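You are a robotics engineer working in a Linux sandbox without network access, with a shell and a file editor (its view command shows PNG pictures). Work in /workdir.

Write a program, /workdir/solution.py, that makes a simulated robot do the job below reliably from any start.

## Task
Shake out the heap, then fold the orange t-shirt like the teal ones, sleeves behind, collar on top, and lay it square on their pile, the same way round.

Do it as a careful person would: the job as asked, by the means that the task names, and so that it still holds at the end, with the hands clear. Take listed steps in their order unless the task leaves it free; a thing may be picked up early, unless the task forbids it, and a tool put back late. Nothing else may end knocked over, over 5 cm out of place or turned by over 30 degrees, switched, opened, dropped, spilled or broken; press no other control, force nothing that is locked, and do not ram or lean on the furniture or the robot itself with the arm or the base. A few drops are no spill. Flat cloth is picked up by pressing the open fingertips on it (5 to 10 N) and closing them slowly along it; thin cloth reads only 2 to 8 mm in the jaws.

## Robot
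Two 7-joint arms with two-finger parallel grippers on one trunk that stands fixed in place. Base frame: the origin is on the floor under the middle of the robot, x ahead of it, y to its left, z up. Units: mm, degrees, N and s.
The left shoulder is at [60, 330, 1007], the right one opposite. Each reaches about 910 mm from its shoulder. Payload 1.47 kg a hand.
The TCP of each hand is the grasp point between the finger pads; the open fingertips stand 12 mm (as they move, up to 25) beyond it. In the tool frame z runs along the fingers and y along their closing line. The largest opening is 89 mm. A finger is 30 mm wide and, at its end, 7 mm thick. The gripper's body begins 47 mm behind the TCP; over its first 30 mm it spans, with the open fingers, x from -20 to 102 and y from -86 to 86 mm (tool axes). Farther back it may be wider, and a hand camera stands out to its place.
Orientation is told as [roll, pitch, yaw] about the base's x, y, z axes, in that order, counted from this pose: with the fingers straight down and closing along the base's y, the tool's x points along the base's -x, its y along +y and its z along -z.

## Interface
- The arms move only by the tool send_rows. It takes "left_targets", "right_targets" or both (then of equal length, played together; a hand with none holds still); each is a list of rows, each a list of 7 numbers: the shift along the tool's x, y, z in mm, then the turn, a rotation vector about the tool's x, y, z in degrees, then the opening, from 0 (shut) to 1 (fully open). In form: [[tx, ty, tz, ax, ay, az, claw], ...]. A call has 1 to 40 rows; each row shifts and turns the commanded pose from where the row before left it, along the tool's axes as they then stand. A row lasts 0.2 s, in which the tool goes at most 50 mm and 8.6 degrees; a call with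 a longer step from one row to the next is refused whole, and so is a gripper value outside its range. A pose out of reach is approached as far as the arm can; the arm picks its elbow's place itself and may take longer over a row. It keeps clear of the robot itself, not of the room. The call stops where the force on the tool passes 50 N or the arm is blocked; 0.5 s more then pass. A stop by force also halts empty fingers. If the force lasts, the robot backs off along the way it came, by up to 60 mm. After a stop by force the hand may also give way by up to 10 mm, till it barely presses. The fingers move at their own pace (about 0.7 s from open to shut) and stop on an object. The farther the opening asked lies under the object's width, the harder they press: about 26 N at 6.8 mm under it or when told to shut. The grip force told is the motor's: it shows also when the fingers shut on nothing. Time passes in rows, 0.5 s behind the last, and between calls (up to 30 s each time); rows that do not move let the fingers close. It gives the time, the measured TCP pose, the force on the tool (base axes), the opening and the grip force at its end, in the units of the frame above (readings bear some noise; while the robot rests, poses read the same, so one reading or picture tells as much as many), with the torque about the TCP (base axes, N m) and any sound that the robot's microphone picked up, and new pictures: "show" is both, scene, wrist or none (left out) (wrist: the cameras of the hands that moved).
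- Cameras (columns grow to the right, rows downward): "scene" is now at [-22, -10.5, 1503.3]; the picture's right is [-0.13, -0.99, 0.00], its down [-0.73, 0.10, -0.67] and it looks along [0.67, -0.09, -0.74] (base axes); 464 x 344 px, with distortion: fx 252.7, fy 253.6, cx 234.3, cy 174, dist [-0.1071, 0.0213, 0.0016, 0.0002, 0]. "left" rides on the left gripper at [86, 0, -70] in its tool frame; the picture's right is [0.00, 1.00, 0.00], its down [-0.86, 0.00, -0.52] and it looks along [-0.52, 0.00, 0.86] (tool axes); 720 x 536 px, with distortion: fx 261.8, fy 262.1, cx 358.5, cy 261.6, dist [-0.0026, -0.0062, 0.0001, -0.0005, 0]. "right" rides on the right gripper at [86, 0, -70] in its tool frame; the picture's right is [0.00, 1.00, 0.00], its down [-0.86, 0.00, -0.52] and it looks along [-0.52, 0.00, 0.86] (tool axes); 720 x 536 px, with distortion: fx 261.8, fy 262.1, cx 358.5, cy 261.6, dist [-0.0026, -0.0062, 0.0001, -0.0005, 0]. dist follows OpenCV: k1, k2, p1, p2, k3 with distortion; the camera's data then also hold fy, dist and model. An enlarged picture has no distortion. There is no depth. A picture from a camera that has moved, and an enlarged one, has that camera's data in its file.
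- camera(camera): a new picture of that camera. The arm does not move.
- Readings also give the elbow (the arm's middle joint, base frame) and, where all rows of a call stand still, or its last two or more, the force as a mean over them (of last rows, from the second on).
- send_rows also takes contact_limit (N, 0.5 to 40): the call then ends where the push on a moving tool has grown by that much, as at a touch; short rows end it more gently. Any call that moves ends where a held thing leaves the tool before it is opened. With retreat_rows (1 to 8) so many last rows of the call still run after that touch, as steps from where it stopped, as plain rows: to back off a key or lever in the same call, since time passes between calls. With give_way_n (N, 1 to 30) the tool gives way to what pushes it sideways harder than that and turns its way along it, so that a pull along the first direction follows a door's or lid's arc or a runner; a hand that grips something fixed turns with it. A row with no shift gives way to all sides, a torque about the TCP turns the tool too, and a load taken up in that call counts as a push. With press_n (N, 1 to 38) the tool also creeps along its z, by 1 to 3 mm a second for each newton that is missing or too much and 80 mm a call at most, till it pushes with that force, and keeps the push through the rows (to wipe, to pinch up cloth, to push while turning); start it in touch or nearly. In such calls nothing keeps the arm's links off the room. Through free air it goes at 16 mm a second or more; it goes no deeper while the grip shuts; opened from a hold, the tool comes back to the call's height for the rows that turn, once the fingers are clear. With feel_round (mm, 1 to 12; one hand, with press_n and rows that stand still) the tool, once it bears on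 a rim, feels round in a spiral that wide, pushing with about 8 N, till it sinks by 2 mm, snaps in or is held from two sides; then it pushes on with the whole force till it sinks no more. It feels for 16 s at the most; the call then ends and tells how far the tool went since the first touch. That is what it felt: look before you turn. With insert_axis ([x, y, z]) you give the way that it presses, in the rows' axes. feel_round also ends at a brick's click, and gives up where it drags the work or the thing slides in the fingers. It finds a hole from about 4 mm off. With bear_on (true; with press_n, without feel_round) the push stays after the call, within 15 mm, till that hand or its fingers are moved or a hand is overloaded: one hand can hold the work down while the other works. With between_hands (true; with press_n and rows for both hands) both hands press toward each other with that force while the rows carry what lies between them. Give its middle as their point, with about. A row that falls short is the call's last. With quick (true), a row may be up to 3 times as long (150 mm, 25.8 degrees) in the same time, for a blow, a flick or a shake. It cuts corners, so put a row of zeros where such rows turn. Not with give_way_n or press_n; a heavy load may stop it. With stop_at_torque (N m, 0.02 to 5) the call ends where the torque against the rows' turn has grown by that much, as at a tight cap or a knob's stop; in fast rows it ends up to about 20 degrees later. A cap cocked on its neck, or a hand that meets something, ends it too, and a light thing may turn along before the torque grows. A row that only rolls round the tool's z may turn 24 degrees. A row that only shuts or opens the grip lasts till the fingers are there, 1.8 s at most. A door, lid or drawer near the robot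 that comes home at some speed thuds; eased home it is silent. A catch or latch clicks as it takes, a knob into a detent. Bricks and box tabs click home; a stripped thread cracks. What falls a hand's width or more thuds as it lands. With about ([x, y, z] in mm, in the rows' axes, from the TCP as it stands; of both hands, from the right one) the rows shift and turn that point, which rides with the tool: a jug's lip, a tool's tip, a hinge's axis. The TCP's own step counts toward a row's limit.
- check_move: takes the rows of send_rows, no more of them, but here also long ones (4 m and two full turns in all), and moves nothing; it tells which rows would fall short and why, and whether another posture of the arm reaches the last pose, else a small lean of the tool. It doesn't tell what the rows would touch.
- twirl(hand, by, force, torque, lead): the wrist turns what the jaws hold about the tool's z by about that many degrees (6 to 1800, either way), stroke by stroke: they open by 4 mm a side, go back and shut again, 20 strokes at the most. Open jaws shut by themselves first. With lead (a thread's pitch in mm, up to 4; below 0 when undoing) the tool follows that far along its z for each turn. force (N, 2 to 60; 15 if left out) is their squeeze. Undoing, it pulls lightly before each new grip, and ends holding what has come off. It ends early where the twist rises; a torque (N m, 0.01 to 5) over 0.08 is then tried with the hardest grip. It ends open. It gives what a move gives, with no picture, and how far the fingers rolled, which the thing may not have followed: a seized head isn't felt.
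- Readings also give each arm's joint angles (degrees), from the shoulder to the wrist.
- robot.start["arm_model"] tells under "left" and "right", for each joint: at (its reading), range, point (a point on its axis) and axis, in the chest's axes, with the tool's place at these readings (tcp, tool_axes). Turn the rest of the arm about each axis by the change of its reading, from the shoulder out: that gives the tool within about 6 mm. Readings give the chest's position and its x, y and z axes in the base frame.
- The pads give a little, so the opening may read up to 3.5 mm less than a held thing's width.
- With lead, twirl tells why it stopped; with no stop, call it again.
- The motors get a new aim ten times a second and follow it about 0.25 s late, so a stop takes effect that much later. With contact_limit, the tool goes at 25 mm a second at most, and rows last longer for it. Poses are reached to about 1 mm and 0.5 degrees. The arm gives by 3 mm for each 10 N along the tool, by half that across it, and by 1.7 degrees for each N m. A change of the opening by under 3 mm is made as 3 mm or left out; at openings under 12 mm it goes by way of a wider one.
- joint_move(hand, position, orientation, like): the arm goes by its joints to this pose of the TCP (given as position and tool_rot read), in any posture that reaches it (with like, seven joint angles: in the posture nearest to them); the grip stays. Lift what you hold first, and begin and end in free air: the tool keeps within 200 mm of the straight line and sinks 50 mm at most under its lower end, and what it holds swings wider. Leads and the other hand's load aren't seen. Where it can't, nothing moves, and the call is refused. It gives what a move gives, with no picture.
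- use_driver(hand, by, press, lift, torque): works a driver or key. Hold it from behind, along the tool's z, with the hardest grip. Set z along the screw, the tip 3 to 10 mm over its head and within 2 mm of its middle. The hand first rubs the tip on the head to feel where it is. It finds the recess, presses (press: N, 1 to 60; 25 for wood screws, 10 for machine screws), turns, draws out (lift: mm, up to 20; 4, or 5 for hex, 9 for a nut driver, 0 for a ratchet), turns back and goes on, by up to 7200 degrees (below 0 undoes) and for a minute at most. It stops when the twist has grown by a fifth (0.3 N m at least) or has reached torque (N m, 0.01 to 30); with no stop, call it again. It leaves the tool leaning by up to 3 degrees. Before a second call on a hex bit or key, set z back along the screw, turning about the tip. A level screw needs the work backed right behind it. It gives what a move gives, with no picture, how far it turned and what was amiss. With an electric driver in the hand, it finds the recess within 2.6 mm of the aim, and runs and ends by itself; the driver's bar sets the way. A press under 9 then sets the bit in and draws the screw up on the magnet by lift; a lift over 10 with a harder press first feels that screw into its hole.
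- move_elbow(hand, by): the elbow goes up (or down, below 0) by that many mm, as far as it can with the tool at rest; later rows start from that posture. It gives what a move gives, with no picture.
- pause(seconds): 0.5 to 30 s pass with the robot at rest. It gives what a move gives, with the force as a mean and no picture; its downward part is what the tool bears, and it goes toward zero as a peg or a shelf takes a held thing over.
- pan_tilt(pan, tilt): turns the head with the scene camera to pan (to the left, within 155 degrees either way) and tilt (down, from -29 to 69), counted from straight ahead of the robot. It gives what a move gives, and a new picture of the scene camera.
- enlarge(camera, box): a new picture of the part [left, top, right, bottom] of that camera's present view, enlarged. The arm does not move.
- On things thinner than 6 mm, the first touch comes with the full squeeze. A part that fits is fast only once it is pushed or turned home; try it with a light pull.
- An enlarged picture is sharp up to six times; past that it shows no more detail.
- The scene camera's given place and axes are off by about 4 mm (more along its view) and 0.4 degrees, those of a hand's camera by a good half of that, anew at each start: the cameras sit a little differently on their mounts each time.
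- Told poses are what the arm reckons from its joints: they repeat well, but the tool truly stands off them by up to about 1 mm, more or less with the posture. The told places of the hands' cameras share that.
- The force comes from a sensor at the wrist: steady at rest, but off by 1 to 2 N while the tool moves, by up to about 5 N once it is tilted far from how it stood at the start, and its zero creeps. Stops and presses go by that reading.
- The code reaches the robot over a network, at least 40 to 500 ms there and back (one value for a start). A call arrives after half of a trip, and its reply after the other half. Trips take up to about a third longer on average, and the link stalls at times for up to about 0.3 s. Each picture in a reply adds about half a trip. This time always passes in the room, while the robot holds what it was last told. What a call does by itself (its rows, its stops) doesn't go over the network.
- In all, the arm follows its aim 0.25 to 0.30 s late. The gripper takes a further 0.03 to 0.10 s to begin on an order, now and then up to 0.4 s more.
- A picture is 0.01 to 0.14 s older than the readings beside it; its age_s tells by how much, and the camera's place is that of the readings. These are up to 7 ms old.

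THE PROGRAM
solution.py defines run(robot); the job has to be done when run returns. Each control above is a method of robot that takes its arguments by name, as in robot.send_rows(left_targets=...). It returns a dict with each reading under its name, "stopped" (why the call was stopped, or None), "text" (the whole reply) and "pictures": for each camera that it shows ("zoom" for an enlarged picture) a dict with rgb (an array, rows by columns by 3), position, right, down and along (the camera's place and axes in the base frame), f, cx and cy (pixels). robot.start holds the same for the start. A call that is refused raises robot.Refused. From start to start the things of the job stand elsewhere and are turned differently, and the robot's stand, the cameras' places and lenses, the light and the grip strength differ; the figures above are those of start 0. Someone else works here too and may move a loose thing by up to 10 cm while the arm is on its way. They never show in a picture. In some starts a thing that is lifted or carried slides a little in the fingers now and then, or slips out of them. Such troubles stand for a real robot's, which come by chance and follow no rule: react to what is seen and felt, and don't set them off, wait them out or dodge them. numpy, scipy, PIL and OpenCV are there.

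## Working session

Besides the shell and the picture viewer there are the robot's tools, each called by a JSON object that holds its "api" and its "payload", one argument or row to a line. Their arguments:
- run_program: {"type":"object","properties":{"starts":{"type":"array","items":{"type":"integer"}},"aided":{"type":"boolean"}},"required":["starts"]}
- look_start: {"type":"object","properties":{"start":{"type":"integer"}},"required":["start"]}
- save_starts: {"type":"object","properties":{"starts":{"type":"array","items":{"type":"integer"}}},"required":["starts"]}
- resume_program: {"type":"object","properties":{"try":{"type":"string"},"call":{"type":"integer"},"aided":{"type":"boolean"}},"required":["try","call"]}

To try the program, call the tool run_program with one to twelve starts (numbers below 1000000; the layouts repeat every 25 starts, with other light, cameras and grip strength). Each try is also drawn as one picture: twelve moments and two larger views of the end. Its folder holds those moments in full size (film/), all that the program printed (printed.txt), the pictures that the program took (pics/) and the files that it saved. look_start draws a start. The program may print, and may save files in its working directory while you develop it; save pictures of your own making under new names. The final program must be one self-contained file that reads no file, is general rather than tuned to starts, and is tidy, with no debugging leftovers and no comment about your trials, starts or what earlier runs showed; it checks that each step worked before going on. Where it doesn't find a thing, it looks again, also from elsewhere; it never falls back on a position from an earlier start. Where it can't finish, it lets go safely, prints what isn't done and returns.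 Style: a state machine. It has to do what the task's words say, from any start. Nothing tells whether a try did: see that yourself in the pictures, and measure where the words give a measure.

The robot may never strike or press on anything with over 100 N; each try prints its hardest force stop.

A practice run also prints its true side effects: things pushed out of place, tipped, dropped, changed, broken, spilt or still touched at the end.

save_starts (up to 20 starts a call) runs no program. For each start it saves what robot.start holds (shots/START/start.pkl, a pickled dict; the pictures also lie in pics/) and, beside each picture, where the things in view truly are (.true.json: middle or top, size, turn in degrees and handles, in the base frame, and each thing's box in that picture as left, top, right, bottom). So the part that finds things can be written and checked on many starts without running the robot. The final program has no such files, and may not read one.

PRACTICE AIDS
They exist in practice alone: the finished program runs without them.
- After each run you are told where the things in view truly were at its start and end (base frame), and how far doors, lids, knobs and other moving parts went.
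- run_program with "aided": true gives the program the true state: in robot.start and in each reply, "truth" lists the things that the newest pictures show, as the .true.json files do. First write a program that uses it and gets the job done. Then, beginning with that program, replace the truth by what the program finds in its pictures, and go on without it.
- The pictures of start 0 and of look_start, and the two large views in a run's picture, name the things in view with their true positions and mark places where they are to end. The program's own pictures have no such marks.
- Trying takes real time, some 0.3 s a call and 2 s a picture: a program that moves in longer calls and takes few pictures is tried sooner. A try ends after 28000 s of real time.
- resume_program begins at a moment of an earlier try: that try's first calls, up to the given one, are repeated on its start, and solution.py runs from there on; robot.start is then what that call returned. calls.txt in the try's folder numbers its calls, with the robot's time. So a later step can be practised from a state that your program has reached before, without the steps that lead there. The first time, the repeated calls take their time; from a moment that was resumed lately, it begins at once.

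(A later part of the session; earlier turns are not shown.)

```bash
cd /workdir; wc -l dev/core.py; sed -n 1,420p dev/core.py
```

```text
1153 dev/core.py
"""Shake out the orange t-shirt, fold it like the teal ones and lay it on their pile.

The cloth is limp, so every step holds it taut between both hands:
  shake_out  lifts the heap by two far ends, shakes it and draws it out on the table
  spread     does the same by the hem corners: the shirt then lies front up, collar away
  tuck       lifts one side along its fold line and lays it back with the sleeve behind
  stack      lifts the strip at its middle, so that it hangs in half, and lays it on the pile
A look from above follows each step and decides the next. Units: mm, degrees, base frame.
"""
from collections import Counter, namedtuple

import cv2
import numpy as np
from scipy import ndimage
from scipy.spatial.distance import cdist
from scipy.spatial.transform import Rotation

# The robot.
SIDE = {'left': 1, 'right': -1}
OTHER = {'left': 'right', 'right': 'left'}
POSTURE = [10, 18, 2, 100, 0, 60, 12]   # joint angles of a parked arm
SHOULDER = {hand: np.array([60.0, 330.0 * side, 1007.0]) for hand, side in SIDE.items()}
TIP = 25.0              # fingertips beyond the TCP
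HAND_LENGTH = 272.0     # wrist joint to fingertips
WRIST_OFFSET = 76.0
ARM_LENGTH = 630.0      # shoulder to wrist joint, nearly straight
FULL_REACH = 908.0      # shoulder to fingertips, with some freedom left to turn the hand
FARTHEST_PINCH = 870
PINCH_REACH = 840.0     # from the shoulder; beyond it the hand leans too flat
EMPTY = 0.7             # shut jaws read less than this without cloth
HAND_BODY = np.array([(x, y, -72) for x in (-20, 20) for y in range(-72, 73, 36)]      # in tool axes: knuckles,
                     + [(x, y, -72) for x in (60, 102) for y in (-25, 0, 25)]           # camera
                     + [(x, y, -45) for x in (-15, 15) for y in (-42, 42)])             # and finger links
CRAMPED = 385.0         # a wrist nearer to its shoulder drops the elbow

# The shirt.
BODY_WIDTH = 320.0
HEM_GRIP = 295.0        # between the hands, when they hold the hem's corners
SLEEVE_GRIP = 372.0     # at least this much, when they hold both sleeves
HANG_LENGTH = 410.0     # from the pinched hem down to the collar
PRINT_RADIUS = 54.0
PRINT_TO_COLLAR = 165.0
PRINT_TO_HEM = 265.0

# The handling.
PRESS = 7.0             # newtons on the cloth while pinching
PARK_HEIGHT = 180.0
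LANE = 9.0              # y of the shirt's middle line, if nothing is in the way
HANG_X = 620.0
HANG_HEIGHT = 460.0
HEM_X = 461.0           # the hem is let go as near to here as the table's edge allows
FAR_END = 770.0         # what is drawn out reaches about to here
HEM_BITE = 6.0
TAUT = 1.8
HEM_LEAN = 10.0
HEM_SWEEP = 32.0
RIGHT_LIMIT = -240.0    # low hands stay this side of it
IN_LINE = 180.0         # hands this far apart in x can pinch one behind the other
ABREAST = 230.0         # or this far apart in y, side by side
FOLD_INSETS = ((12, 18), (10, 15))      # folds settle outside their pinches: first and second, at hem and shoulder
TUCK_CLAW = 0.35
NEAR_LEAN = 37.0
TUCK_PATH = ((10, 22, 9, 15), (62, 69, 18, 30), (122, 130, 18, 30), (122, 130, 18, 30), (60, 62, 18, 22),
             (18, 40, 18, 20), (-8, 20, 14, 16), (-18, 7, 6, 10))       # inward, up, pull, step
TUCK_SWEEP = 20.0
STACK_CLAW = 0.6
STACK_PRESS = 8.0
STACK_BITE = 22.0
STACK_INSET = 26.0
STACK_LEAN = 11.0
STACK_ROLL = 20.0
STACK_PULL = 6.0
STACK_SHORT = 15.0      # the hanging packet reaches this far beyond the leaning fingers
SINK = 4.0
LAY_LEAN = 35.0
MOST_PROTRUSION = 15.0
MOST_OVERHANG = 17.0
MOST_SHORTFALL = 21.0
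MOST_NUDGE = 45.0       # the pile's side is never pushed farther than this

# Top views cover this part of the room, at one pixel a millimetre.
CORNER = np.array([330, -560])
EXTENT = (700, 1180)

MOST_TRIES = {'survey': 4, 'sight_pile': 10, 'shake_out': 30, 'spread': 24, 'tuck': 24, 'nudge': 6, 'stack': 5,
              'inspect': 8, 'fetch': 12, 'recover': 24}


class Trouble(Exception):
    """A step did not go as planned."""


# ---------------------------------------------------------------------------- poses

def unit(angle):
    return np.array([np.cos(np.radians(angle)), np.sin(np.radians(angle))])


def bearing(vector):
    return float(np.degrees(np.arctan2(vector[1], vector[0])))


def across(vector):
    return np.array([-vector[1], vector[0]])


def wrapped(angle, low=-180.0, period=360.0):
    return (angle - low) % period + low


def pose(xy, z, lean=(0, 0), spin=0.0, claw=0.0):
    """Fingertip place, lean of the fingers from straight down, spin and opening.

    At spin 0 the jaws close along y and the hand's camera is on the far side.
    """
    return np.array([xy[0], xy[1], z, lean[0], lean[1], spin, claw], float)


def shifted(p, by=(0, 0), up=0.0, lean=(0, 0), claw=None):
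    return pose(p[:2] + by, p[2] + up, p[3:5] + lean, p[5], p[6] if claw is None else claw)


def axes(p):
    turn = Rotation.from_rotvec([p[4], -p[3], 0], degrees=True) * Rotation.from_euler('z', p[5], degrees=True)
    return turn.as_matrix() @ np.diag([1.0, -1, -1])


def backed_off(p, up):
    """The pose, drawn back along the fingers till it is higher by `up`."""
    along = axes(p)[:, 2]
    return shifted(p, up * along[:2] / along[2], up)


def angle_between(a, b):
    return np.degrees(Rotation.from_matrix(a.T @ b).magnitude())


def clearance(p, claw=None):
    """Height of the fingertips' middle above their lowest corner."""
    tool = axes(p)
    return 15 * abs(tool[2, 0]) + (44.5 * (p[6] if claw is None else claw) + 7) * abs(tool[2, 1])


def arm_span(hand, p):
    """Distance from shoulder to wrist that a pose needs."""
    along = axes(p)[:, 2]
    wrist = p[:3] - HAND_LENGTH * along - SHOULDER[hand]
    ahead = wrist @ along
    return np.hypot(ahead, np.sqrt(max(wrist @ wrist - ahead ** 2, 0)) - WRIST_OFFSET)


def first_in_reach(hand, poses, limit=ARM_LENGTH):
    nearest = None
    for p in poses:
        span = arm_span(hand, p)
        if span <= limit:
            return p
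        if nearest is None or span < nearest[0]:
            nearest = span, p
    return nearest[1]


def in_reach(hand, p, way=None, limit=ARM_LENGTH):
    """The pose, with the fingers leaning outward as far as the arm needs."""
    if way is None:
        way = unit(0.6 * bearing(p[:2] - SHOULDER[hand][:2]))
    return first_in_reach(hand, (shifted(p, lean=k * way) for k in range(80)), limit)


def pointing(hand, tip, along, line):
    """A pose with the fingers as near to `along`, and the pinched pleat to `line`, as reach allows."""
    outward = (tip - SHOULDER[hand]) / np.linalg.norm(tip - SHOULDER[hand])

    def blend(share):
        way = (1 - share) * along + share * outward
        lean = unit(bearing(way)) * np.degrees(np.arctan2(np.hypot(way[0], way[1]), -way[2]))
        tool = axes(pose(tip, tip[2], lean))
        return pose(tip, tip[2], lean, bearing([line @ tool[:, 0], -line @ tool[:, 1]]))

    return first_in_reach(hand, map(blend, np.arange(0, 1, 0.02)))


def touching(hand, xy, z, spin, claw, lean=(0, 0)):
    """The pose in which both open fingertips rest on a level surface, either side of xy."""
    way = unit(spin) * np.sign(unit(spin) @ (xy - SHOULDER[hand][:2]))
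    p = in_reach(hand, pose(xy, z + 45, lean, spin, claw), way, ARM_LENGTH - 8)
    tool = axes(p)
    p[:2] += 13 * tool[:2, 0] * np.clip(tool[2, 0] * 4, -1, 1)
    p = in_reach(hand, p, way)
    p[2] = z + clearance(p)
    return p


def abreast(centre, half, z, spins, angle=90.0, lean=(0, 0)):
    """Poses of both hands, `half` either side of a centre; the left one lies toward `angle`."""
    return {hand: in_reach(hand, pose(centre + side * half * unit(angle), z, lean, spins[hand] + angle - 90),
                           limit=ARM_LENGTH - 18)
            for hand, side in SIDE.items()}


# ---------------------------------------------------------------------------- vision

def project(picture, places):
    """Pixel columns and rows of places in the room; negative where the lens does not reach."""
    offset = np.float32(places) - np.float32(picture['position'])
    depth = np.maximum(offset @ np.float32(picture['along']), 1)
    x, y = (offset @ np.float32(picture[axis]) / depth for axis in ('right', 'down'))
    k1, k2, p1, p2, k3 = map(float, picture.get('dist', [0] * 5))
    r = np.minimum(x * x + y * y, 3.5)
    gain = 1 + r * (k1 + r * (k2 + r * k3))
    column = picture['f'] * (x * gain + 2 * p1 * x * y + p2 * (r + 2 * x * x)) + picture['cx']
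    row = picture.get('fy', picture['f']) * (y * gain + p1 * (r + 2 * y * y) + 2 * p2 * x * y) + picture['cy']
    return np.float32(np.where(r < 3.5, column, -9)), np.float32(np.where(r < 3.5, row, -9))


def redraw(pictures, places):
    """Colours of a grid of places; later pictures cover earlier ones, the unseen stays black."""
    rgb = np.zeros(places.shape, np.uint8)
    for picture in pictures:
        column, row = project(picture, places)
        height, width = picture['rgb'].shape[:2]
        seen = (column > 1) & (column < width - 2) & (row > 1) & (row < height - 2)
        rgb[seen] = cv2.remap(np.ascontiguousarray(picture['rgb']), column, row, cv2.INTER_LINEAR)[seen]
    return rgb


def hues(rgb):
    """Log ratios of red to green and of green to blue, which shade hardly changes."""
    level = np.log(cv2.GaussianBlur(np.float32(rgb), (0, 0), 1.2) + 4)
    return level[..., 0] - level[..., 1], level[..., 1] - level[..., 2]


def detail(rgb):
    level = np.log(np.float32(rgb).sum(2) + 12)
    return cv2.GaussianBlur(level, (0, 0), 1.1) - cv2.GaussianBlur(level, (0, 0), 4)


def disc(radius):
    return cv2.getStructuringElement(cv2.MORPH_ELLIPSE, (2 * radius + 1,) * 2)


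def opened(mask, radius):
    return cv2.morphologyEx(np.uint8(mask), cv2.MORPH_OPEN, disc(radius)) > 0


def eroded(mask, radius):
    return cv2.erode(np.uint8(mask), disc(radius)) > 0


def largest_patch(mask, gap):
    mask = cv2.morphologyEx(np.uint8(opened(mask, 2)), cv2.MORPH_CLOSE, disc(gap))
    count, labels, stats, _ = cv2.connectedComponentsWithStats(mask)
    if count < 2:
        return mask > 0
    return ndimage.binary_fill_holes(labels == 1 + np.argmax(stats[1:, cv2.CC_STAT_AREA]))


def points(mask):
    return np.argwhere(mask) + np.float64(CORNER)


def outline(mask):
    contours = cv2.findContours(np.uint8(mask), cv2.RETR_EXTERNAL, cv2.CHAIN_APPROX_NONE)[0]
    return max(contours, key=len)[:, 0, ::-1] + np.float64(CORNER)


def hull_of(mask):
    return cv2.fillConvexPoly(np.uint8(mask), cv2.convexHull(cv2.findNonZero(np.uint8(mask))), 1) > 0


def rim_of(mask):
    """The smoothed outline in steps of 2 mm, and its inward normals."""
    rim = ndimage.gaussian_filter1d(outline(mask), 3, axis=0, mode='wrap')
    way = np.r_[0, np.cumsum(np.linalg.norm(np.diff(rim, axis=0), axis=1))]
    rim = np.stack([np.interp(np.arange(0, way[-1], 2), way, column) for column in rim.T], 1)
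    heading = ndimage.gaussian_filter1d(rim, 5, axis=0, order=1, mode='wrap')
    return rim, across(heading.T).T / np.linalg.norm(heading, axis=1)[:, None]


def values_at(image, xy):
    """Values of a top view at an array of places."""
    index = np.float32(np.asarray(xy) - CORNER)
    return ndimage.map_coordinates(np.float32(image), np.moveaxis(index, -1, 0), order=1)


class View:
    """Pictures of one camera as seen from straight above a level plane, with masks by colour."""

    def __init__(self, pictures, z, gap=7):
        x, y = np.indices(EXTENT) + CORNER[:, None, None]
        self.z = z
        self.rgb = redraw(pictures, np.dstack([x, y, np.full(EXTENT, z)]))
        red, yellow = hues(self.rgb)
        lit = self.rgb.max(2) > 28
        brown = lit & (red > 0.05) & (red < 0.55) & (yellow > 0.15)
        if brown.sum() < 2000:
            raise Trouble('the table is not in view')
        self.wood_red = np.median(red[brown])
        red, yellow = red - self.wood_red, yellow - np.median(yellow[brown])
        self.orange = lit & (red > 0.22) & (yellow > -0.1)
        self.teal = lit & (red < -0.55)
        self.wood = lit & (abs(red) < 0.15) & (abs(yellow) < 0.18)
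        self.grey = lit & (yellow < -0.18) & ~self.teal
        self.shirt = largest_patch(self.orange, gap)
        self.print = largest_patch(self.shirt & lit & ~self.orange & ~self.teal, 6)


class Frame(namedtuple('Frame', 'origin along')):
    """Coordinates on the table: u runs along a shirt toward its collar, v to the left of that."""

    def at(self, u, v):
        return self.origin + np.multiply.outer(u, self.along) + np.multiply.outer(v, across(self.along))

    def sample(self, mask, us, vs):
        return values_at(mask, self.at(*np.meshgrid(us, vs, indexing='ij')))

    def sides(self, mask, us):
        """Lowest and highest v of the mask at each u."""
        vs = np.arange(-280.0, 281)
        return self.limits(self.sample(mask, us, vs) > 0.5, vs)

    def ends(self, mask, vs):
        """Lowest and highest u of the mask at each v."""
        us = np.arange(-350.0, 501)
        return self.limits(self.sample(mask, us, vs).T > 0.5, us)

    @staticmethod
    def limits(lines, steps):
        hit = lines.any(1)
        return np.where(hit, steps[lines.argmax(1)], 0), np.where(hit, steps[::-1][lines[:, ::-1].argmax(1)], 0)

    def centred(self, mask, us):
        """The frame, moved onto the line midway between the mask's sides."""
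        low, high = self.sides(mask, us)
        even = abs(high - low - np.median(high - low)) < 10
        if even.sum() < 8:
            return self
        slope, offset = np.polyfit(us[even], (low + high)[even] / 2, 1)
        return Frame(self.at(0, offset), unit(bearing(self.along) + np.degrees(np.arctan(slope))))


Pile = namedtuple('Pile', 'frame length width')
Hem = namedtuple('Hem', 'corners inward')
HemGuess = namedtuple('HemGuess', 'middle inward tries')
Hanging = namedtuple('Hanging', 'depth middle print_seen')


def surface_height(first, second, mask, heights):
    """The height at which the masked texture of a top view agrees best between two pictures."""
    xy = points(mask)
    xy = xy[::len(xy) // 20000 + 1]
    if len(xy) < 1000:
        raise Trouble('too little is in view to tell its height')
    textures = [(picture, np.clip(detail(picture['rgb']), -0.06, 0.06)) for picture in (first, second)]

    def agreement(z):
        places = np.c_[xy, np.full(len(xy), z)][None]
        a, b = (cv2.remap(texture, *project(picture, places), cv2.INTER_LINEAR)[0] for picture, texture in textures)
        return a @ b / np.sqrt((a @ a) * (b @ b) + 1e-9)

    return float(max(heights, key=agreement))


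def find_pile(view, collar_way=None):
    """The teal pile. Its collar shows as the strongest texture, unless its rough way is given."""
    mask = largest_patch(view.teal, 4)
    if mask.sum() < 15000:
        return None
    centre, _, angle = cv2.minAreaRect(np.float32(outline(mask)))
    if collar_way is None:
        inner = eroded(mask, 12)
        texture = cv2.GaussianBlur(abs(detail(view.rgb)) * inner, (0, 0), 4)
        collar_way = points(texture > np.percentile(texture[inner], 90)).mean(0) - centre
    along = max((unit(angle + 90 * k) for k in range(4)), key=lambda way: way @ collar_way)
    us = np.arange(-80.0, 71, 5)
    frame = Frame(np.array(centre), along).centred(mask, us)
    low, high = frame.sides(mask, us)
    near, far = frame.ends(mask, np.arange(-70.0, 71, 2))
    near, far = np.median(near), far.max()
    return Pile(Frame(frame.at((near + far) / 2, 0), frame.along), far - near, np.percentile(high - low, 80))


def find_hem(view, expected):
    """Places to pinch at the ends of a straight edge that a single stitch line runs along; else None."""
    rim, inward = rim_of(view.shirt)
    depths = np.arange(-2.0, 30)
    level = values_at(np.log(np.float32(view.rgb).sum(2) + 12), rim + depths[:, None, None] * inward)
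    level = ndimage.gaussian_filter(level, (0.6, 2.5), mode=('nearest', 'wrap'))
    dip = np.min([np.roll(level, k, 0) for k in (-6, -5, -4, -3, 3, 4)], 0) - level
    weight = np.interp(depths, (3, 4, 9, 19, 23), (0, 0.5, 1, 1, 0))
    stitch = (np.clip((dip - 0.03) / 0.05, 0, 1) * weight[:, None]).max(0)
    before, after = rim - np.roll(rim, 9, 0), np.roll(rim, -9, 0) - rim
    bend = wrapped(np.degrees(np.arctan2(*after.T[::-1]) - np.arctan2(*before.T[::-1])))
    corner = np.clip(bend / 75, -0.3, 1) + bend / 2000
    total = np.cumsum(np.r_[0, np.tile(stitch - np.maximum(-bend - 20, 0) / 6, 2)])
    first, count = np.meshgrid(np.arange(len(rim)), np.arange(120, 171), indexing='ij')
    last = (first + count) % len(rim)
    chord = np.linalg.norm(rim[last] - rim[first], axis=2)
    score = ((total[first + count] - total[first]) / 155 + 0.2 * (corner[first] + corner[last])
             - 1.5 * (1 - chord / (2 * count)) - np.maximum(chord - BODY_WIDTH + 4, 0) / 100)
    if expected is not None:
        score += 0.35 * (np.linalg.norm((rim[first] + rim[last]) / 2 - expected, axis=2) < 55)
    best = np.unravel_index(score.argmax(), score.shape)
    if score[best] < 0.78:
        return None
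    first, last = first[best], last[best]
    way = unit(bearing(across(rim[last] - rim[first])))
    return Hem([rim[index % len(rim)] + HEM_BITE * way for index in (first + 8, last - 8)], way)


def find_front(view, along, folded_width):
    """The middle line of a shirt lying front up, roughly `along`, with its origin at the print; else None."""
    if view.print.sum() < 0.7 * np.pi * PRINT_RADIUS ** 2:
        return None
    centre = points(view.print).mean(0)
    frame = Frame(centre, along)
    vs, us = np.arange(25.0, 71), np.arange(-230.0, -110, 10)
    for _ in range(3):
        necks = []
        for side in (1, -1):
```

```bash
cd /workdir; sed -n 420,800p dev/core.py
```

```text
        for side in (1, -1):
            far = frame.ends(view.shirt, side * vs)[1]
            necks.append(frame.at(far.max(), side * vs[far > far.max() - 2].mean()))
        collar, waist = np.mean(necks, 0), centre
        if abs(np.linalg.norm(collar - centre) - PRINT_TO_COLLAR) > 25:
            return None
        edges = np.median(frame.sides(view.shirt, us), axis=1)
        if edges[1] - edges[0] > 0.7 * folded_width:
            halves = np.where(abs(edges) > (BODY_WIDTH + folded_width) / 4, BODY_WIDTH, folded_width) / 2
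            waist = frame.at(us.mean(), np.mean(edges - halves * (-1, 1)))
        along = unit(bearing(collar - waist))
        frame = Frame(collar + along * ((centre - collar) @ along), along)
    return frame


def find_ends(view, allowed, side):
    """Places to pinch at the outline's two farthest points, or at its far point and one side's near corner."""
    rim = outline(view.shirt)[::2]
    rim = rim[values_at(allowed, rim) > 0.5]
    if len(rim) < 10:
        raise Trouble('no edge of the shirt can be reached')
    if side is None:
        distances = cdist(rim, rim)
        ends = rim[list(np.unravel_index(distances.argmax(), distances.shape))]
    else:
        far = rim[rim[:, 0].argmax()]
        side = side or np.sign(rim[:, 1].min() + rim[:, 1].max() - 2 * far[1])
        ends = far, rim[(rim @ (-0.6, side)).argmax()]
    cloth = points(view.shirt)
    return [cloth[np.linalg.norm(cloth - end, axis=1) < 32].mean(0) for end in ends]


def find_overhangs(views, pile):
    """How far the packet stands out along the pile's four edges, from views above its right and its left side."""
    frame, length, width = pile
    us, vs = np.arange(-0.4 * length, 0.33 * length, 4), np.arange(-0.37 * width, 0.37 * width, 4)
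    sides = [side * frame.sides(view.shirt, us)[side > 0] - width / 2 for side, view in zip((-1, 1), views)]
    near, far = np.mean([frame.ends(hull_of(view.shirt), vs) for view in views], 0)     # the print notches the fold
    return sides + [-near - length / 2, np.array([np.median(far) - length / 2])]


def find_hanging(picture, table, hands):
    """What the head sees of the shirt below the hands, whose middle is given."""
    below, y = np.mgrid[0:int(hands[2] - table):2, -300:300:2]
    places = np.dstack([np.full(y.shape, hands[0] + 10), hands[1] + y, hands[2] - below])
    orange = hues(redraw([picture], places))[0] - View([picture], table).wood_red > 0.33
    cloth = largest_patch(orange, 2)
    if cloth.sum() < 3000:
        raise Trouble('no shirt hangs from the hands')
    body = cloth & (below > 120)
    front = (cloth & ~orange)[np.hypot(below - PRINT_TO_HEM + 15, y) < PRINT_RADIUS + 30]
    return Hanging(np.percentile(below[cloth], 99), y[body].mean() if body.any() else 0.0, front.mean() > 0.1)


# ---------------------------------------------------------------------------- motion

class Arms:
    """Moves the hands through poses and keeps watch on what they hold."""

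    def __init__(self, robot):
        self.robot = robot
        self.reading = robot.start
        self.aim = {}
        self.pinched = {}       # hand: the pose in which it shut, till it opens again
        self.holding = set()    # those of them that have cloth

    def rotation(self, hand):
        turn = Rotation.from_euler('xyz', self.reading[hand + '_tool_rot'], degrees=True)
        return turn.as_matrix() @ np.diag([-1.0, 1, -1])

    def tip(self, hand):
        return self.reading[hand + '_position'] + TIP * self.rotation(hand)[:, 2]

    def poses(self, hands=SIDE):
        return {hand: np.r_[self.tip(hand), self.aim[hand][3:]] for hand in hands}

    def half_gap(self):
        return np.linalg.norm(self.tip('left') - self.tip('right')) / 2

    def park(self, z, hands=SIDE):
        """Takes the arms by their joints into the posture that every step starts from, elbows up and in."""
        places = {hand: np.array([600.0, 220 * SIDE[hand], z]) for hand in hands}
        waiting = sorted(hands, key=lambda hand: -np.linalg.norm(places[hand] - self.tip(OTHER[hand])))
        for hand in waiting:
            try:
                self.reading = self.robot.joint_move(hand=hand, position=list(places[hand] + (0, 0, TIP)),
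                                                     orientation=[0, 0, 180], like=POSTURE)
            except self.robot.Refused:
                if waiting.count(hand) > 1:
                    raise
                waiting.append(hand)
                continue
            self.aim[hand] = pose(places[hand], z, claw=0.4)
            if self.reading['stopped']:
                raise Trouble(self.reading['stopped'])

    def plan(self, legs):
        """Cuts legs into rows of poses. A leg maps hands to poses and may name a 'step' or 'rows'."""
        current = self.poses([hand for hand in SIDE if any(hand in leg for leg in legs)])
        path = []
        for leg in legs:
            goal = {hand: in_reach(hand, leg[hand]) if hand in leg else p for hand, p in current.items()}
            count = leg.get('rows', 1)
            for hand in goal:
                change = goal[hand] - current[hand]
                lean, spin = np.hypot(change[3], change[4]), abs(change[5])
                length = np.linalg.norm(change[:3]) + TIP * np.radians(lean)
                turn = 1.03 * np.hypot(lean, spin) + 0.3 * min(lean, spin)
                count = max(count, int(np.ceil(length / leg.get('step', 48))), int(np.ceil(turn / 8.3)))
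            for share in np.arange(1, count + 1) / count:
                path.append({hand: in_reach(hand, p + share * (goal[hand] - p), limit=ARM_LENGTH + 6)
                             for hand, p in current.items()})
            current = goal
        return path

    def rows(self, hand, poses, speed):
        place, tool = np.array(self.reading[hand + '_position'], float), self.rotation(hand)
        if angle_between(tool, axes(self.aim[hand])) < 1:
            tool = axes(self.aim[hand])
        rows = []
        for p in poses:
            shift = tool.T @ (p[:3] - TIP * axes(p)[:, 2] - place)
            turn = Rotation.from_matrix(tool.T @ axes(p)).as_rotvec(degrees=True)
            shift *= min(1, 49.8 * speed / (np.linalg.norm(shift) + 1e-9))
            turn *= min(1, 8.55 * speed / (np.linalg.norm(turn) + 1e-9))
            rows.append([*map(float, shift), *map(float, turn), float(np.clip(p[6], 0, 1))])
            place, tool = place + tool @ shift, tool @ Rotation.from_rotvec(turn, degrees=True).as_matrix()
        return rows

    def miss(self, row):
        return max(np.linalg.norm(p[:3] - self.tip(hand)) + 2 * angle_between(self.rotation(hand), axes(p))
                   for hand, p in row.items())

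    def move(self, *legs, show='none', **options):
        """Plays the legs; a row that falls short is skipped, a few times. Returns the pictures."""
        path = self.plan(legs)
        for _ in range(5 + len(path) // 40):
            part = path[:40]
            targets = {hand + '_targets': self.rows(hand, [row[hand] for row in part], 3 if 'quick' in options else 1)
                       for hand in part[0]}
            self.reading = self.robot.send_rows(**targets, show=show, **options)
            misses = [self.miss(row) for row in part]
            last = len(part) - 1 if misses[-1] < 12 and not self.reading['stopped'] else int(np.argmin(misses))
            self.aim.update(part[last])
            path = path[last + 1:]
            self.check_grips()
            if self.reading['stopped'] and 'contact_limit' not in options:
                raise Trouble(self.reading['stopped'])
            if self.reading['stopped'] or not path:
                return self.reading['pictures']
        raise Trouble('the arms cannot go that way')

    def check_grips(self):
        empty = {hand for hand in self.holding if self.reading[hand + '_opening'] < EMPTY}
        self.holding -= empty
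        if empty:
            raise Trouble('no cloth in the %s hand' % ' and '.join(sorted(empty)))

    def press(self, poses, force):
        """Lets the fingertips sink from these poses till they press with that force."""
        resting = {hand: self.reading[hand + '_ft_force'][2] for hand in poses}
        for _ in range(8):
            rows = {hand + '_targets': [[0, 0, 0, 0, 0, 0, float(p[6])]] * 3 for hand, p in poses.items()}
            self.reading = self.robot.send_rows(**rows, press_n=force)
            if self.reading['stopped']:
                raise Trouble(self.reading['stopped'])
            if all(self.reading[hand + '_ft_force'][2] > min(resting[hand], 0) + 0.4 * force for hand in poses):
                return
        raise Trouble('the fingers found nothing to press on')

    def pinch(self, grips, drifts, press):
        """Presses the open fingertips on the cloth and closes them, drifting along the closing line."""
        self.move(*({hand: backed_off(p, up) for hand, p in grips.items()} | {'rows': rows}
                    for up, rows in ((20, 1), (8, 2))))
        self.press(grips, press)
        rows = {}
        for hand, p in grips.items():
            claws = np.linspace(p[6], 0, round(p[6] / 0.075) + 1)[1:]
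            step = axes(p).T @ np.r_[drifts[hand], 0] / len(claws)
            rows[hand + '_targets'] = [[*map(float, step), 0, 0, 0, float(claw)] for claw in claws]
            self.aim[hand] = shifted(p, claw=0)
        self.reading = self.robot.send_rows(**rows, press_n=press)
        self.pinched.update(self.poses(grips))
        self.holding.update(grips)
        self.check_grips()

    def release(self, sweep, claw=0.3, sink=0.0):
        """Opens the shut hands and strokes the pinched edge down along `sweep` before they rise."""
        poses, self.pinched, self.holding = self.poses(self.pinched), {}, set()
        way = unit(bearing(sweep))
        self.move(*({hand: backed_off(shifted(p, by, up, claw=claw), back) for hand, p in poses.items()} | pace
                    for by, up, back, pace in ((5 * way, 2, 0, {'rows': 3}), (0.4 * sweep, 3 - sink, 0, {'step': 10}),
                                               (sweep, 3 - sink, 0, {'step': 10}), (sweep, 3, 35, {}), (sweep, 55, 35, {}))))


# ---------------------------------------------------------------------------- the job

class Job:
    """The state machine: each state is a method that returns the next one."""

    def __init__(self, robot):
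        self.robot = robot
        self.arms = Arms(robot)
        self.tries = Counter()
        self.table = min(robot.start[hand + '_position'][2] for hand in SIDE) - 290    # until it is measured
        self.edge = self.lane = self.obstacles = self.bare = None
        self.pile = self.pile_top = None
        self.nudged = 0.0
        self.view = self.hem = self.front = self.side = None
        self.smooth = False         # spread, and not disturbed since
        self.mishaps = 0            # steps in a row that went wrong
        self.shakes = 0             # shake-outs since the hem was last held
        self.fresh_side = None      # where the end lies that hung lowest the time before
        self.hem_guess = None       # set while the hem's ends can be trusted to be its corners
        self.tucks = Counter()
        self.missing = 'the shirt is not shaken out, folded or on the pile'

    def run(self):
        state = self.survey
        while state:
            name = state.__name__
            self.tries[name] += 1
            if self.tries[name] > MOST_TRIES.get(name, np.inf):
                state = self.give_up
                continue
            try:
                state = state()
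            except (Trouble, self.robot.Refused) as trouble:
                print('%s: %s' % (name, trouble))
                self.mishaps += 1
                state = self.recover if self.pile else self.survey

    # -- states

    def survey(self):
        """Finds the table and the pile, from two viewpoints."""
        self.arms.park(self.table + 215)
        overview = self.overview(aside=90 * (self.tries['survey'] - 1))
        rough = View(overview, self.table)
        teal = largest_patch(rough.teal, 4)
        if teal.sum() < 15000:
            raise Trouble('the teal pile is not in view')
        closeup = self.closeup(0.92 * points(teal).mean(0) + 0.08 * overview[0]['position'][:2])
        bare = eroded(rough.wood & View(closeup, self.table).wood, 15)
        self.table = surface_height(overview[0], closeup[0], bare, self.table + np.arange(-100, 100, 2))
        self.feel_table(View(overview, self.table))
        top = eroded(largest_patch(View(closeup, self.table + 40).teal, 4), 12)
        self.pile_top = surface_height(overview[0], closeup[0], top, self.table + np.arange(5, 150)) + 6
        self.view = View(overview, self.table + 3)
        ground = opened(self.view.wood | self.view.shirt, 8)[:, -150 - CORNER[1]:150 - CORNER[1]]
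        self.edge = float(np.median(ground.argmax(0)) + CORNER[0])
        self.bare = eroded(self.view.wood, 6)
        self.pile = find_pile(View(closeup, self.pile_top - 15))
        if not self.pile:
            raise Trouble('the teal pile is not in view')
        return self.look

    def sight_pile(self):
        """Finds the pile again after it has moved."""
        self.view = View(self.overview(), self.table + 3)
        teal = points(largest_patch(self.view.teal, 4))
        pile = len(teal) and find_pile(View(self.closeup(teal.mean(0)), self.pile_top - 15), self.pile.frame.along)
        if not pile:
            raise Trouble('the teal pile is not in view')
        self.pile, self.bare = pile, eroded(self.view.wood, 6)
        return self.look

    def look(self):
        """Looks at the shirt from above and chooses what it needs next."""
        self.arms.park(self.table + PARK_HEIGHT)
        for aside in (0, 200, -120):
            self.view = View(self.overview(aside), self.table + 3)
            if self.view.shirt.sum() > 8000:
                break
        else:
            print('The orange shirt is nowhere on the table.')
            return self.give_up
        self.map_obstacles()
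        x, y = points(self.view.shirt).mean(0)
        if self.mishaps >= 3 or not self.edge + 70 < x < FARTHEST_PINCH - 40 or abs(y) > 180:
            return self.fetch
        if (self.view.teal & self.bare).sum() > 1200:
            return self.sight_pile
        self.front = find_front(self.view, unit(0), self.pile.width)
        if self.smooth and self.front and self.lies_ready():
            return self.choose_fold()
        self.smooth = False
        self.tucks.clear()
        guess = self.hem_guess
        self.hem = guess and guess.tries and find_hem(self.view, guess.middle)
        if self.hem and self.hem.inward @ guess.inward > 0.85 and np.max(self.hem.corners, 0)[0] < FARTHEST_PINCH - 35:
            return self.spread
        return self.shake_out

    def shake_out(self):
        """Takes two ends, shakes the shirt and draws it out; once they are the sleeves, the hem shows."""
        ends = find_ends(self.view, self.pinchable(), self.fresh_side)
        ends = dict(zip(SIDE, sorted(ends, key=lambda end: -end[1])))
        self.take_ends({hand: self.within_reach(hand, end) for hand, end in ends.items()})
        spins = dict.fromkeys(SIDE, 0)
        half, hanging = self.lift_and_shake(spins)
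        self.shakes += 1
        self.missing = 'the shirt is shaken out, but not folded or on the pile'
        self.draw_out(half, spins, hanging)
        self.fresh_side = SIDE[max(ends, key=lambda hand: ends[hand][0])]
        if self.shakes > 4 or (2 * half > SLEEVE_GRIP and 0.6 < hanging.depth / HANG_LENGTH < 0.93):
            self.hem_guess = HemGuess(None, unit(180), 3)
        return self.look

    def spread(self):
        """Hangs the shirt from its hem corners and lays it flat, or turns it if its front faces the robot."""
        corners, inward = np.maximum(self.hem.corners, (self.edge + 12, -np.inf)), self.hem.inward
        right, left = sorted(corners, key=lambda corner: -corner[0] if inward[1] > 0.7 else corner[1])
        spin = wrapped(bearing(inward) + 90, -60, 180)
        choices = {wrapped(spin + flip + off): abs(off) + flip / 3 for flip in (0, 180) for off in range(-40, 41, 10)}
        grips = {hand: self.clear_grip(hand, corner, self.surface(corner), choices, 0.35, self.lean_past(hand, corner, other))
                 for hand, corner, other in (('left', left, right), ('right', right, left))}
        self.take(grips, drift=15 * inward)
        tries, self.shakes = self.hem_guess.tries - 1, 0
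        spins = {hand: 90 * np.sign(wrapped(p[5] + 90 - bearing(left - right))) for hand, p in grips.items()}
        half, hanging = self.lift_and_shake(spins)
        if abs(2 * half - HEM_GRIP) > 35 or hanging.depth < HANG_LENGTH - 45:
            print('spread: the shirt does not hang from both hem corners')
            self.draw_out(half, spins, hanging)
            self.fresh_side = 0
        elif hanging.print_seen:
            self.hem_guess = HemGuess(self.turn(half), unit(90), max(tries, 1))
        else:
            deeper = (corners - self.hem.corners)[:, 0].mean()
            x_end = np.clip(HEM_X + deeper, self.edge + 12, self.edge + 28)
            self.draw_out(half, spins, Hanging(HANG_LENGTH, 0, False), x_end, HEM_SWEEP)
            self.hem_guess, self.fresh_side = HemGuess(np.array([self.edge, self.lane]), unit(0), tries), 0
            self.smooth = True
        return self.look

    def tuck(self):
        """Peels one side up along its fold line and lays it back on top of the hanging sleeve."""
        front, side, shirt = self.front, self.side, self.view.shirt
        out = side * across(front.along)
        far, near = ('left', 'right')[::side]
        low_line, high_line = side * (self.pile.width / 2 - np.array(FOLD_INSETS[self.tucks[-side] > 0]))
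        hem, shoulder = (np.median(end) for end in front.ends(shirt, low_line - side * np.arange(15.0)))
        low_end, high_end = front.at(hem + 23, low_line), front.at(shoulder - 20, high_line)
        low_end += front.along * max(0, self.edge + 20 - low_end[0])
        spin = bearing(front.along)
        self.take({far: touching(far, high_end + 3 * out, self.table, spin, TUCK_CLAW),
                   near: touching(near, low_end + 3 * out, self.table, spin, TUCK_CLAW, NEAR_LEAN * front.along)},
                  drift=-7 * out)
        held = self.arms.poses()
        self.tucks[side] += 1
        self.smooth, self.hem_guess = False, None
        self.arms.move(*({hand: shifted(p, front.along * pull * (0.15 if hand == far else -0.85) - out * inward, up)
                          for hand, p in held.items()} | {'step': step}
                         for inward, up, pull, step in TUCK_PATH))
        self.arms.release(TUCK_SWEEP * out)
        self.smooth, self.mishaps = True, 0
        return self.look

    def nudge(self):
        """Slides a pile that lies beyond the right arm's reach a little nearer, pushing on its left side."""
        frame, length, width = self.pile
        out, travel = across(frame.along), self.nudge_needed()
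        beside = pose(frame.at(0.3 * length, width / 2 + 40), self.table + 7, spin=bearing(out))
        self.nudged += travel
        self.arms.move({'left': shifted(beside, up=140)}, {'left': shifted(beside, up=55)})
        self.arms.move({'left': beside, 'step': 5}, {'left': shifted(beside, -(25 + travel) * out), 'step': 5},
                       contact_limit=12)
        pushed = self.arms.poses()['left']
        self.arms.move({'left': shifted(pushed, 20 * out, 5), 'step': 15}, {'left': shifted(pushed, 20 * out, 140)})
        return self.sight_pile

    def stack(self):
        """Lifts the strip at the line that halves it and lays the hanging packet on the pile."""
        front, shirt, left = self.front, self.view.shirt, across(self.front.along)
        fold = np.median(front.ends(shirt, np.arange(-25.0, 26))[1]) - self.pile.length
        edges = [np.median(edge) for edge in front.sides(shirt, fold + np.arange(-5.0, 25))]
        self.take({hand: touching(hand, front.at(fold, edges[side > 0] - STACK_INSET * side), self.table,
                                  bearing(side * left), STACK_CLAW, -STACK_LEAN * side * left)
                   for hand, side in SIDE.items()}, drift=7 * front.along, press=STACK_PRESS)
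        held = self.arms.poses()
        self.smooth = False
```

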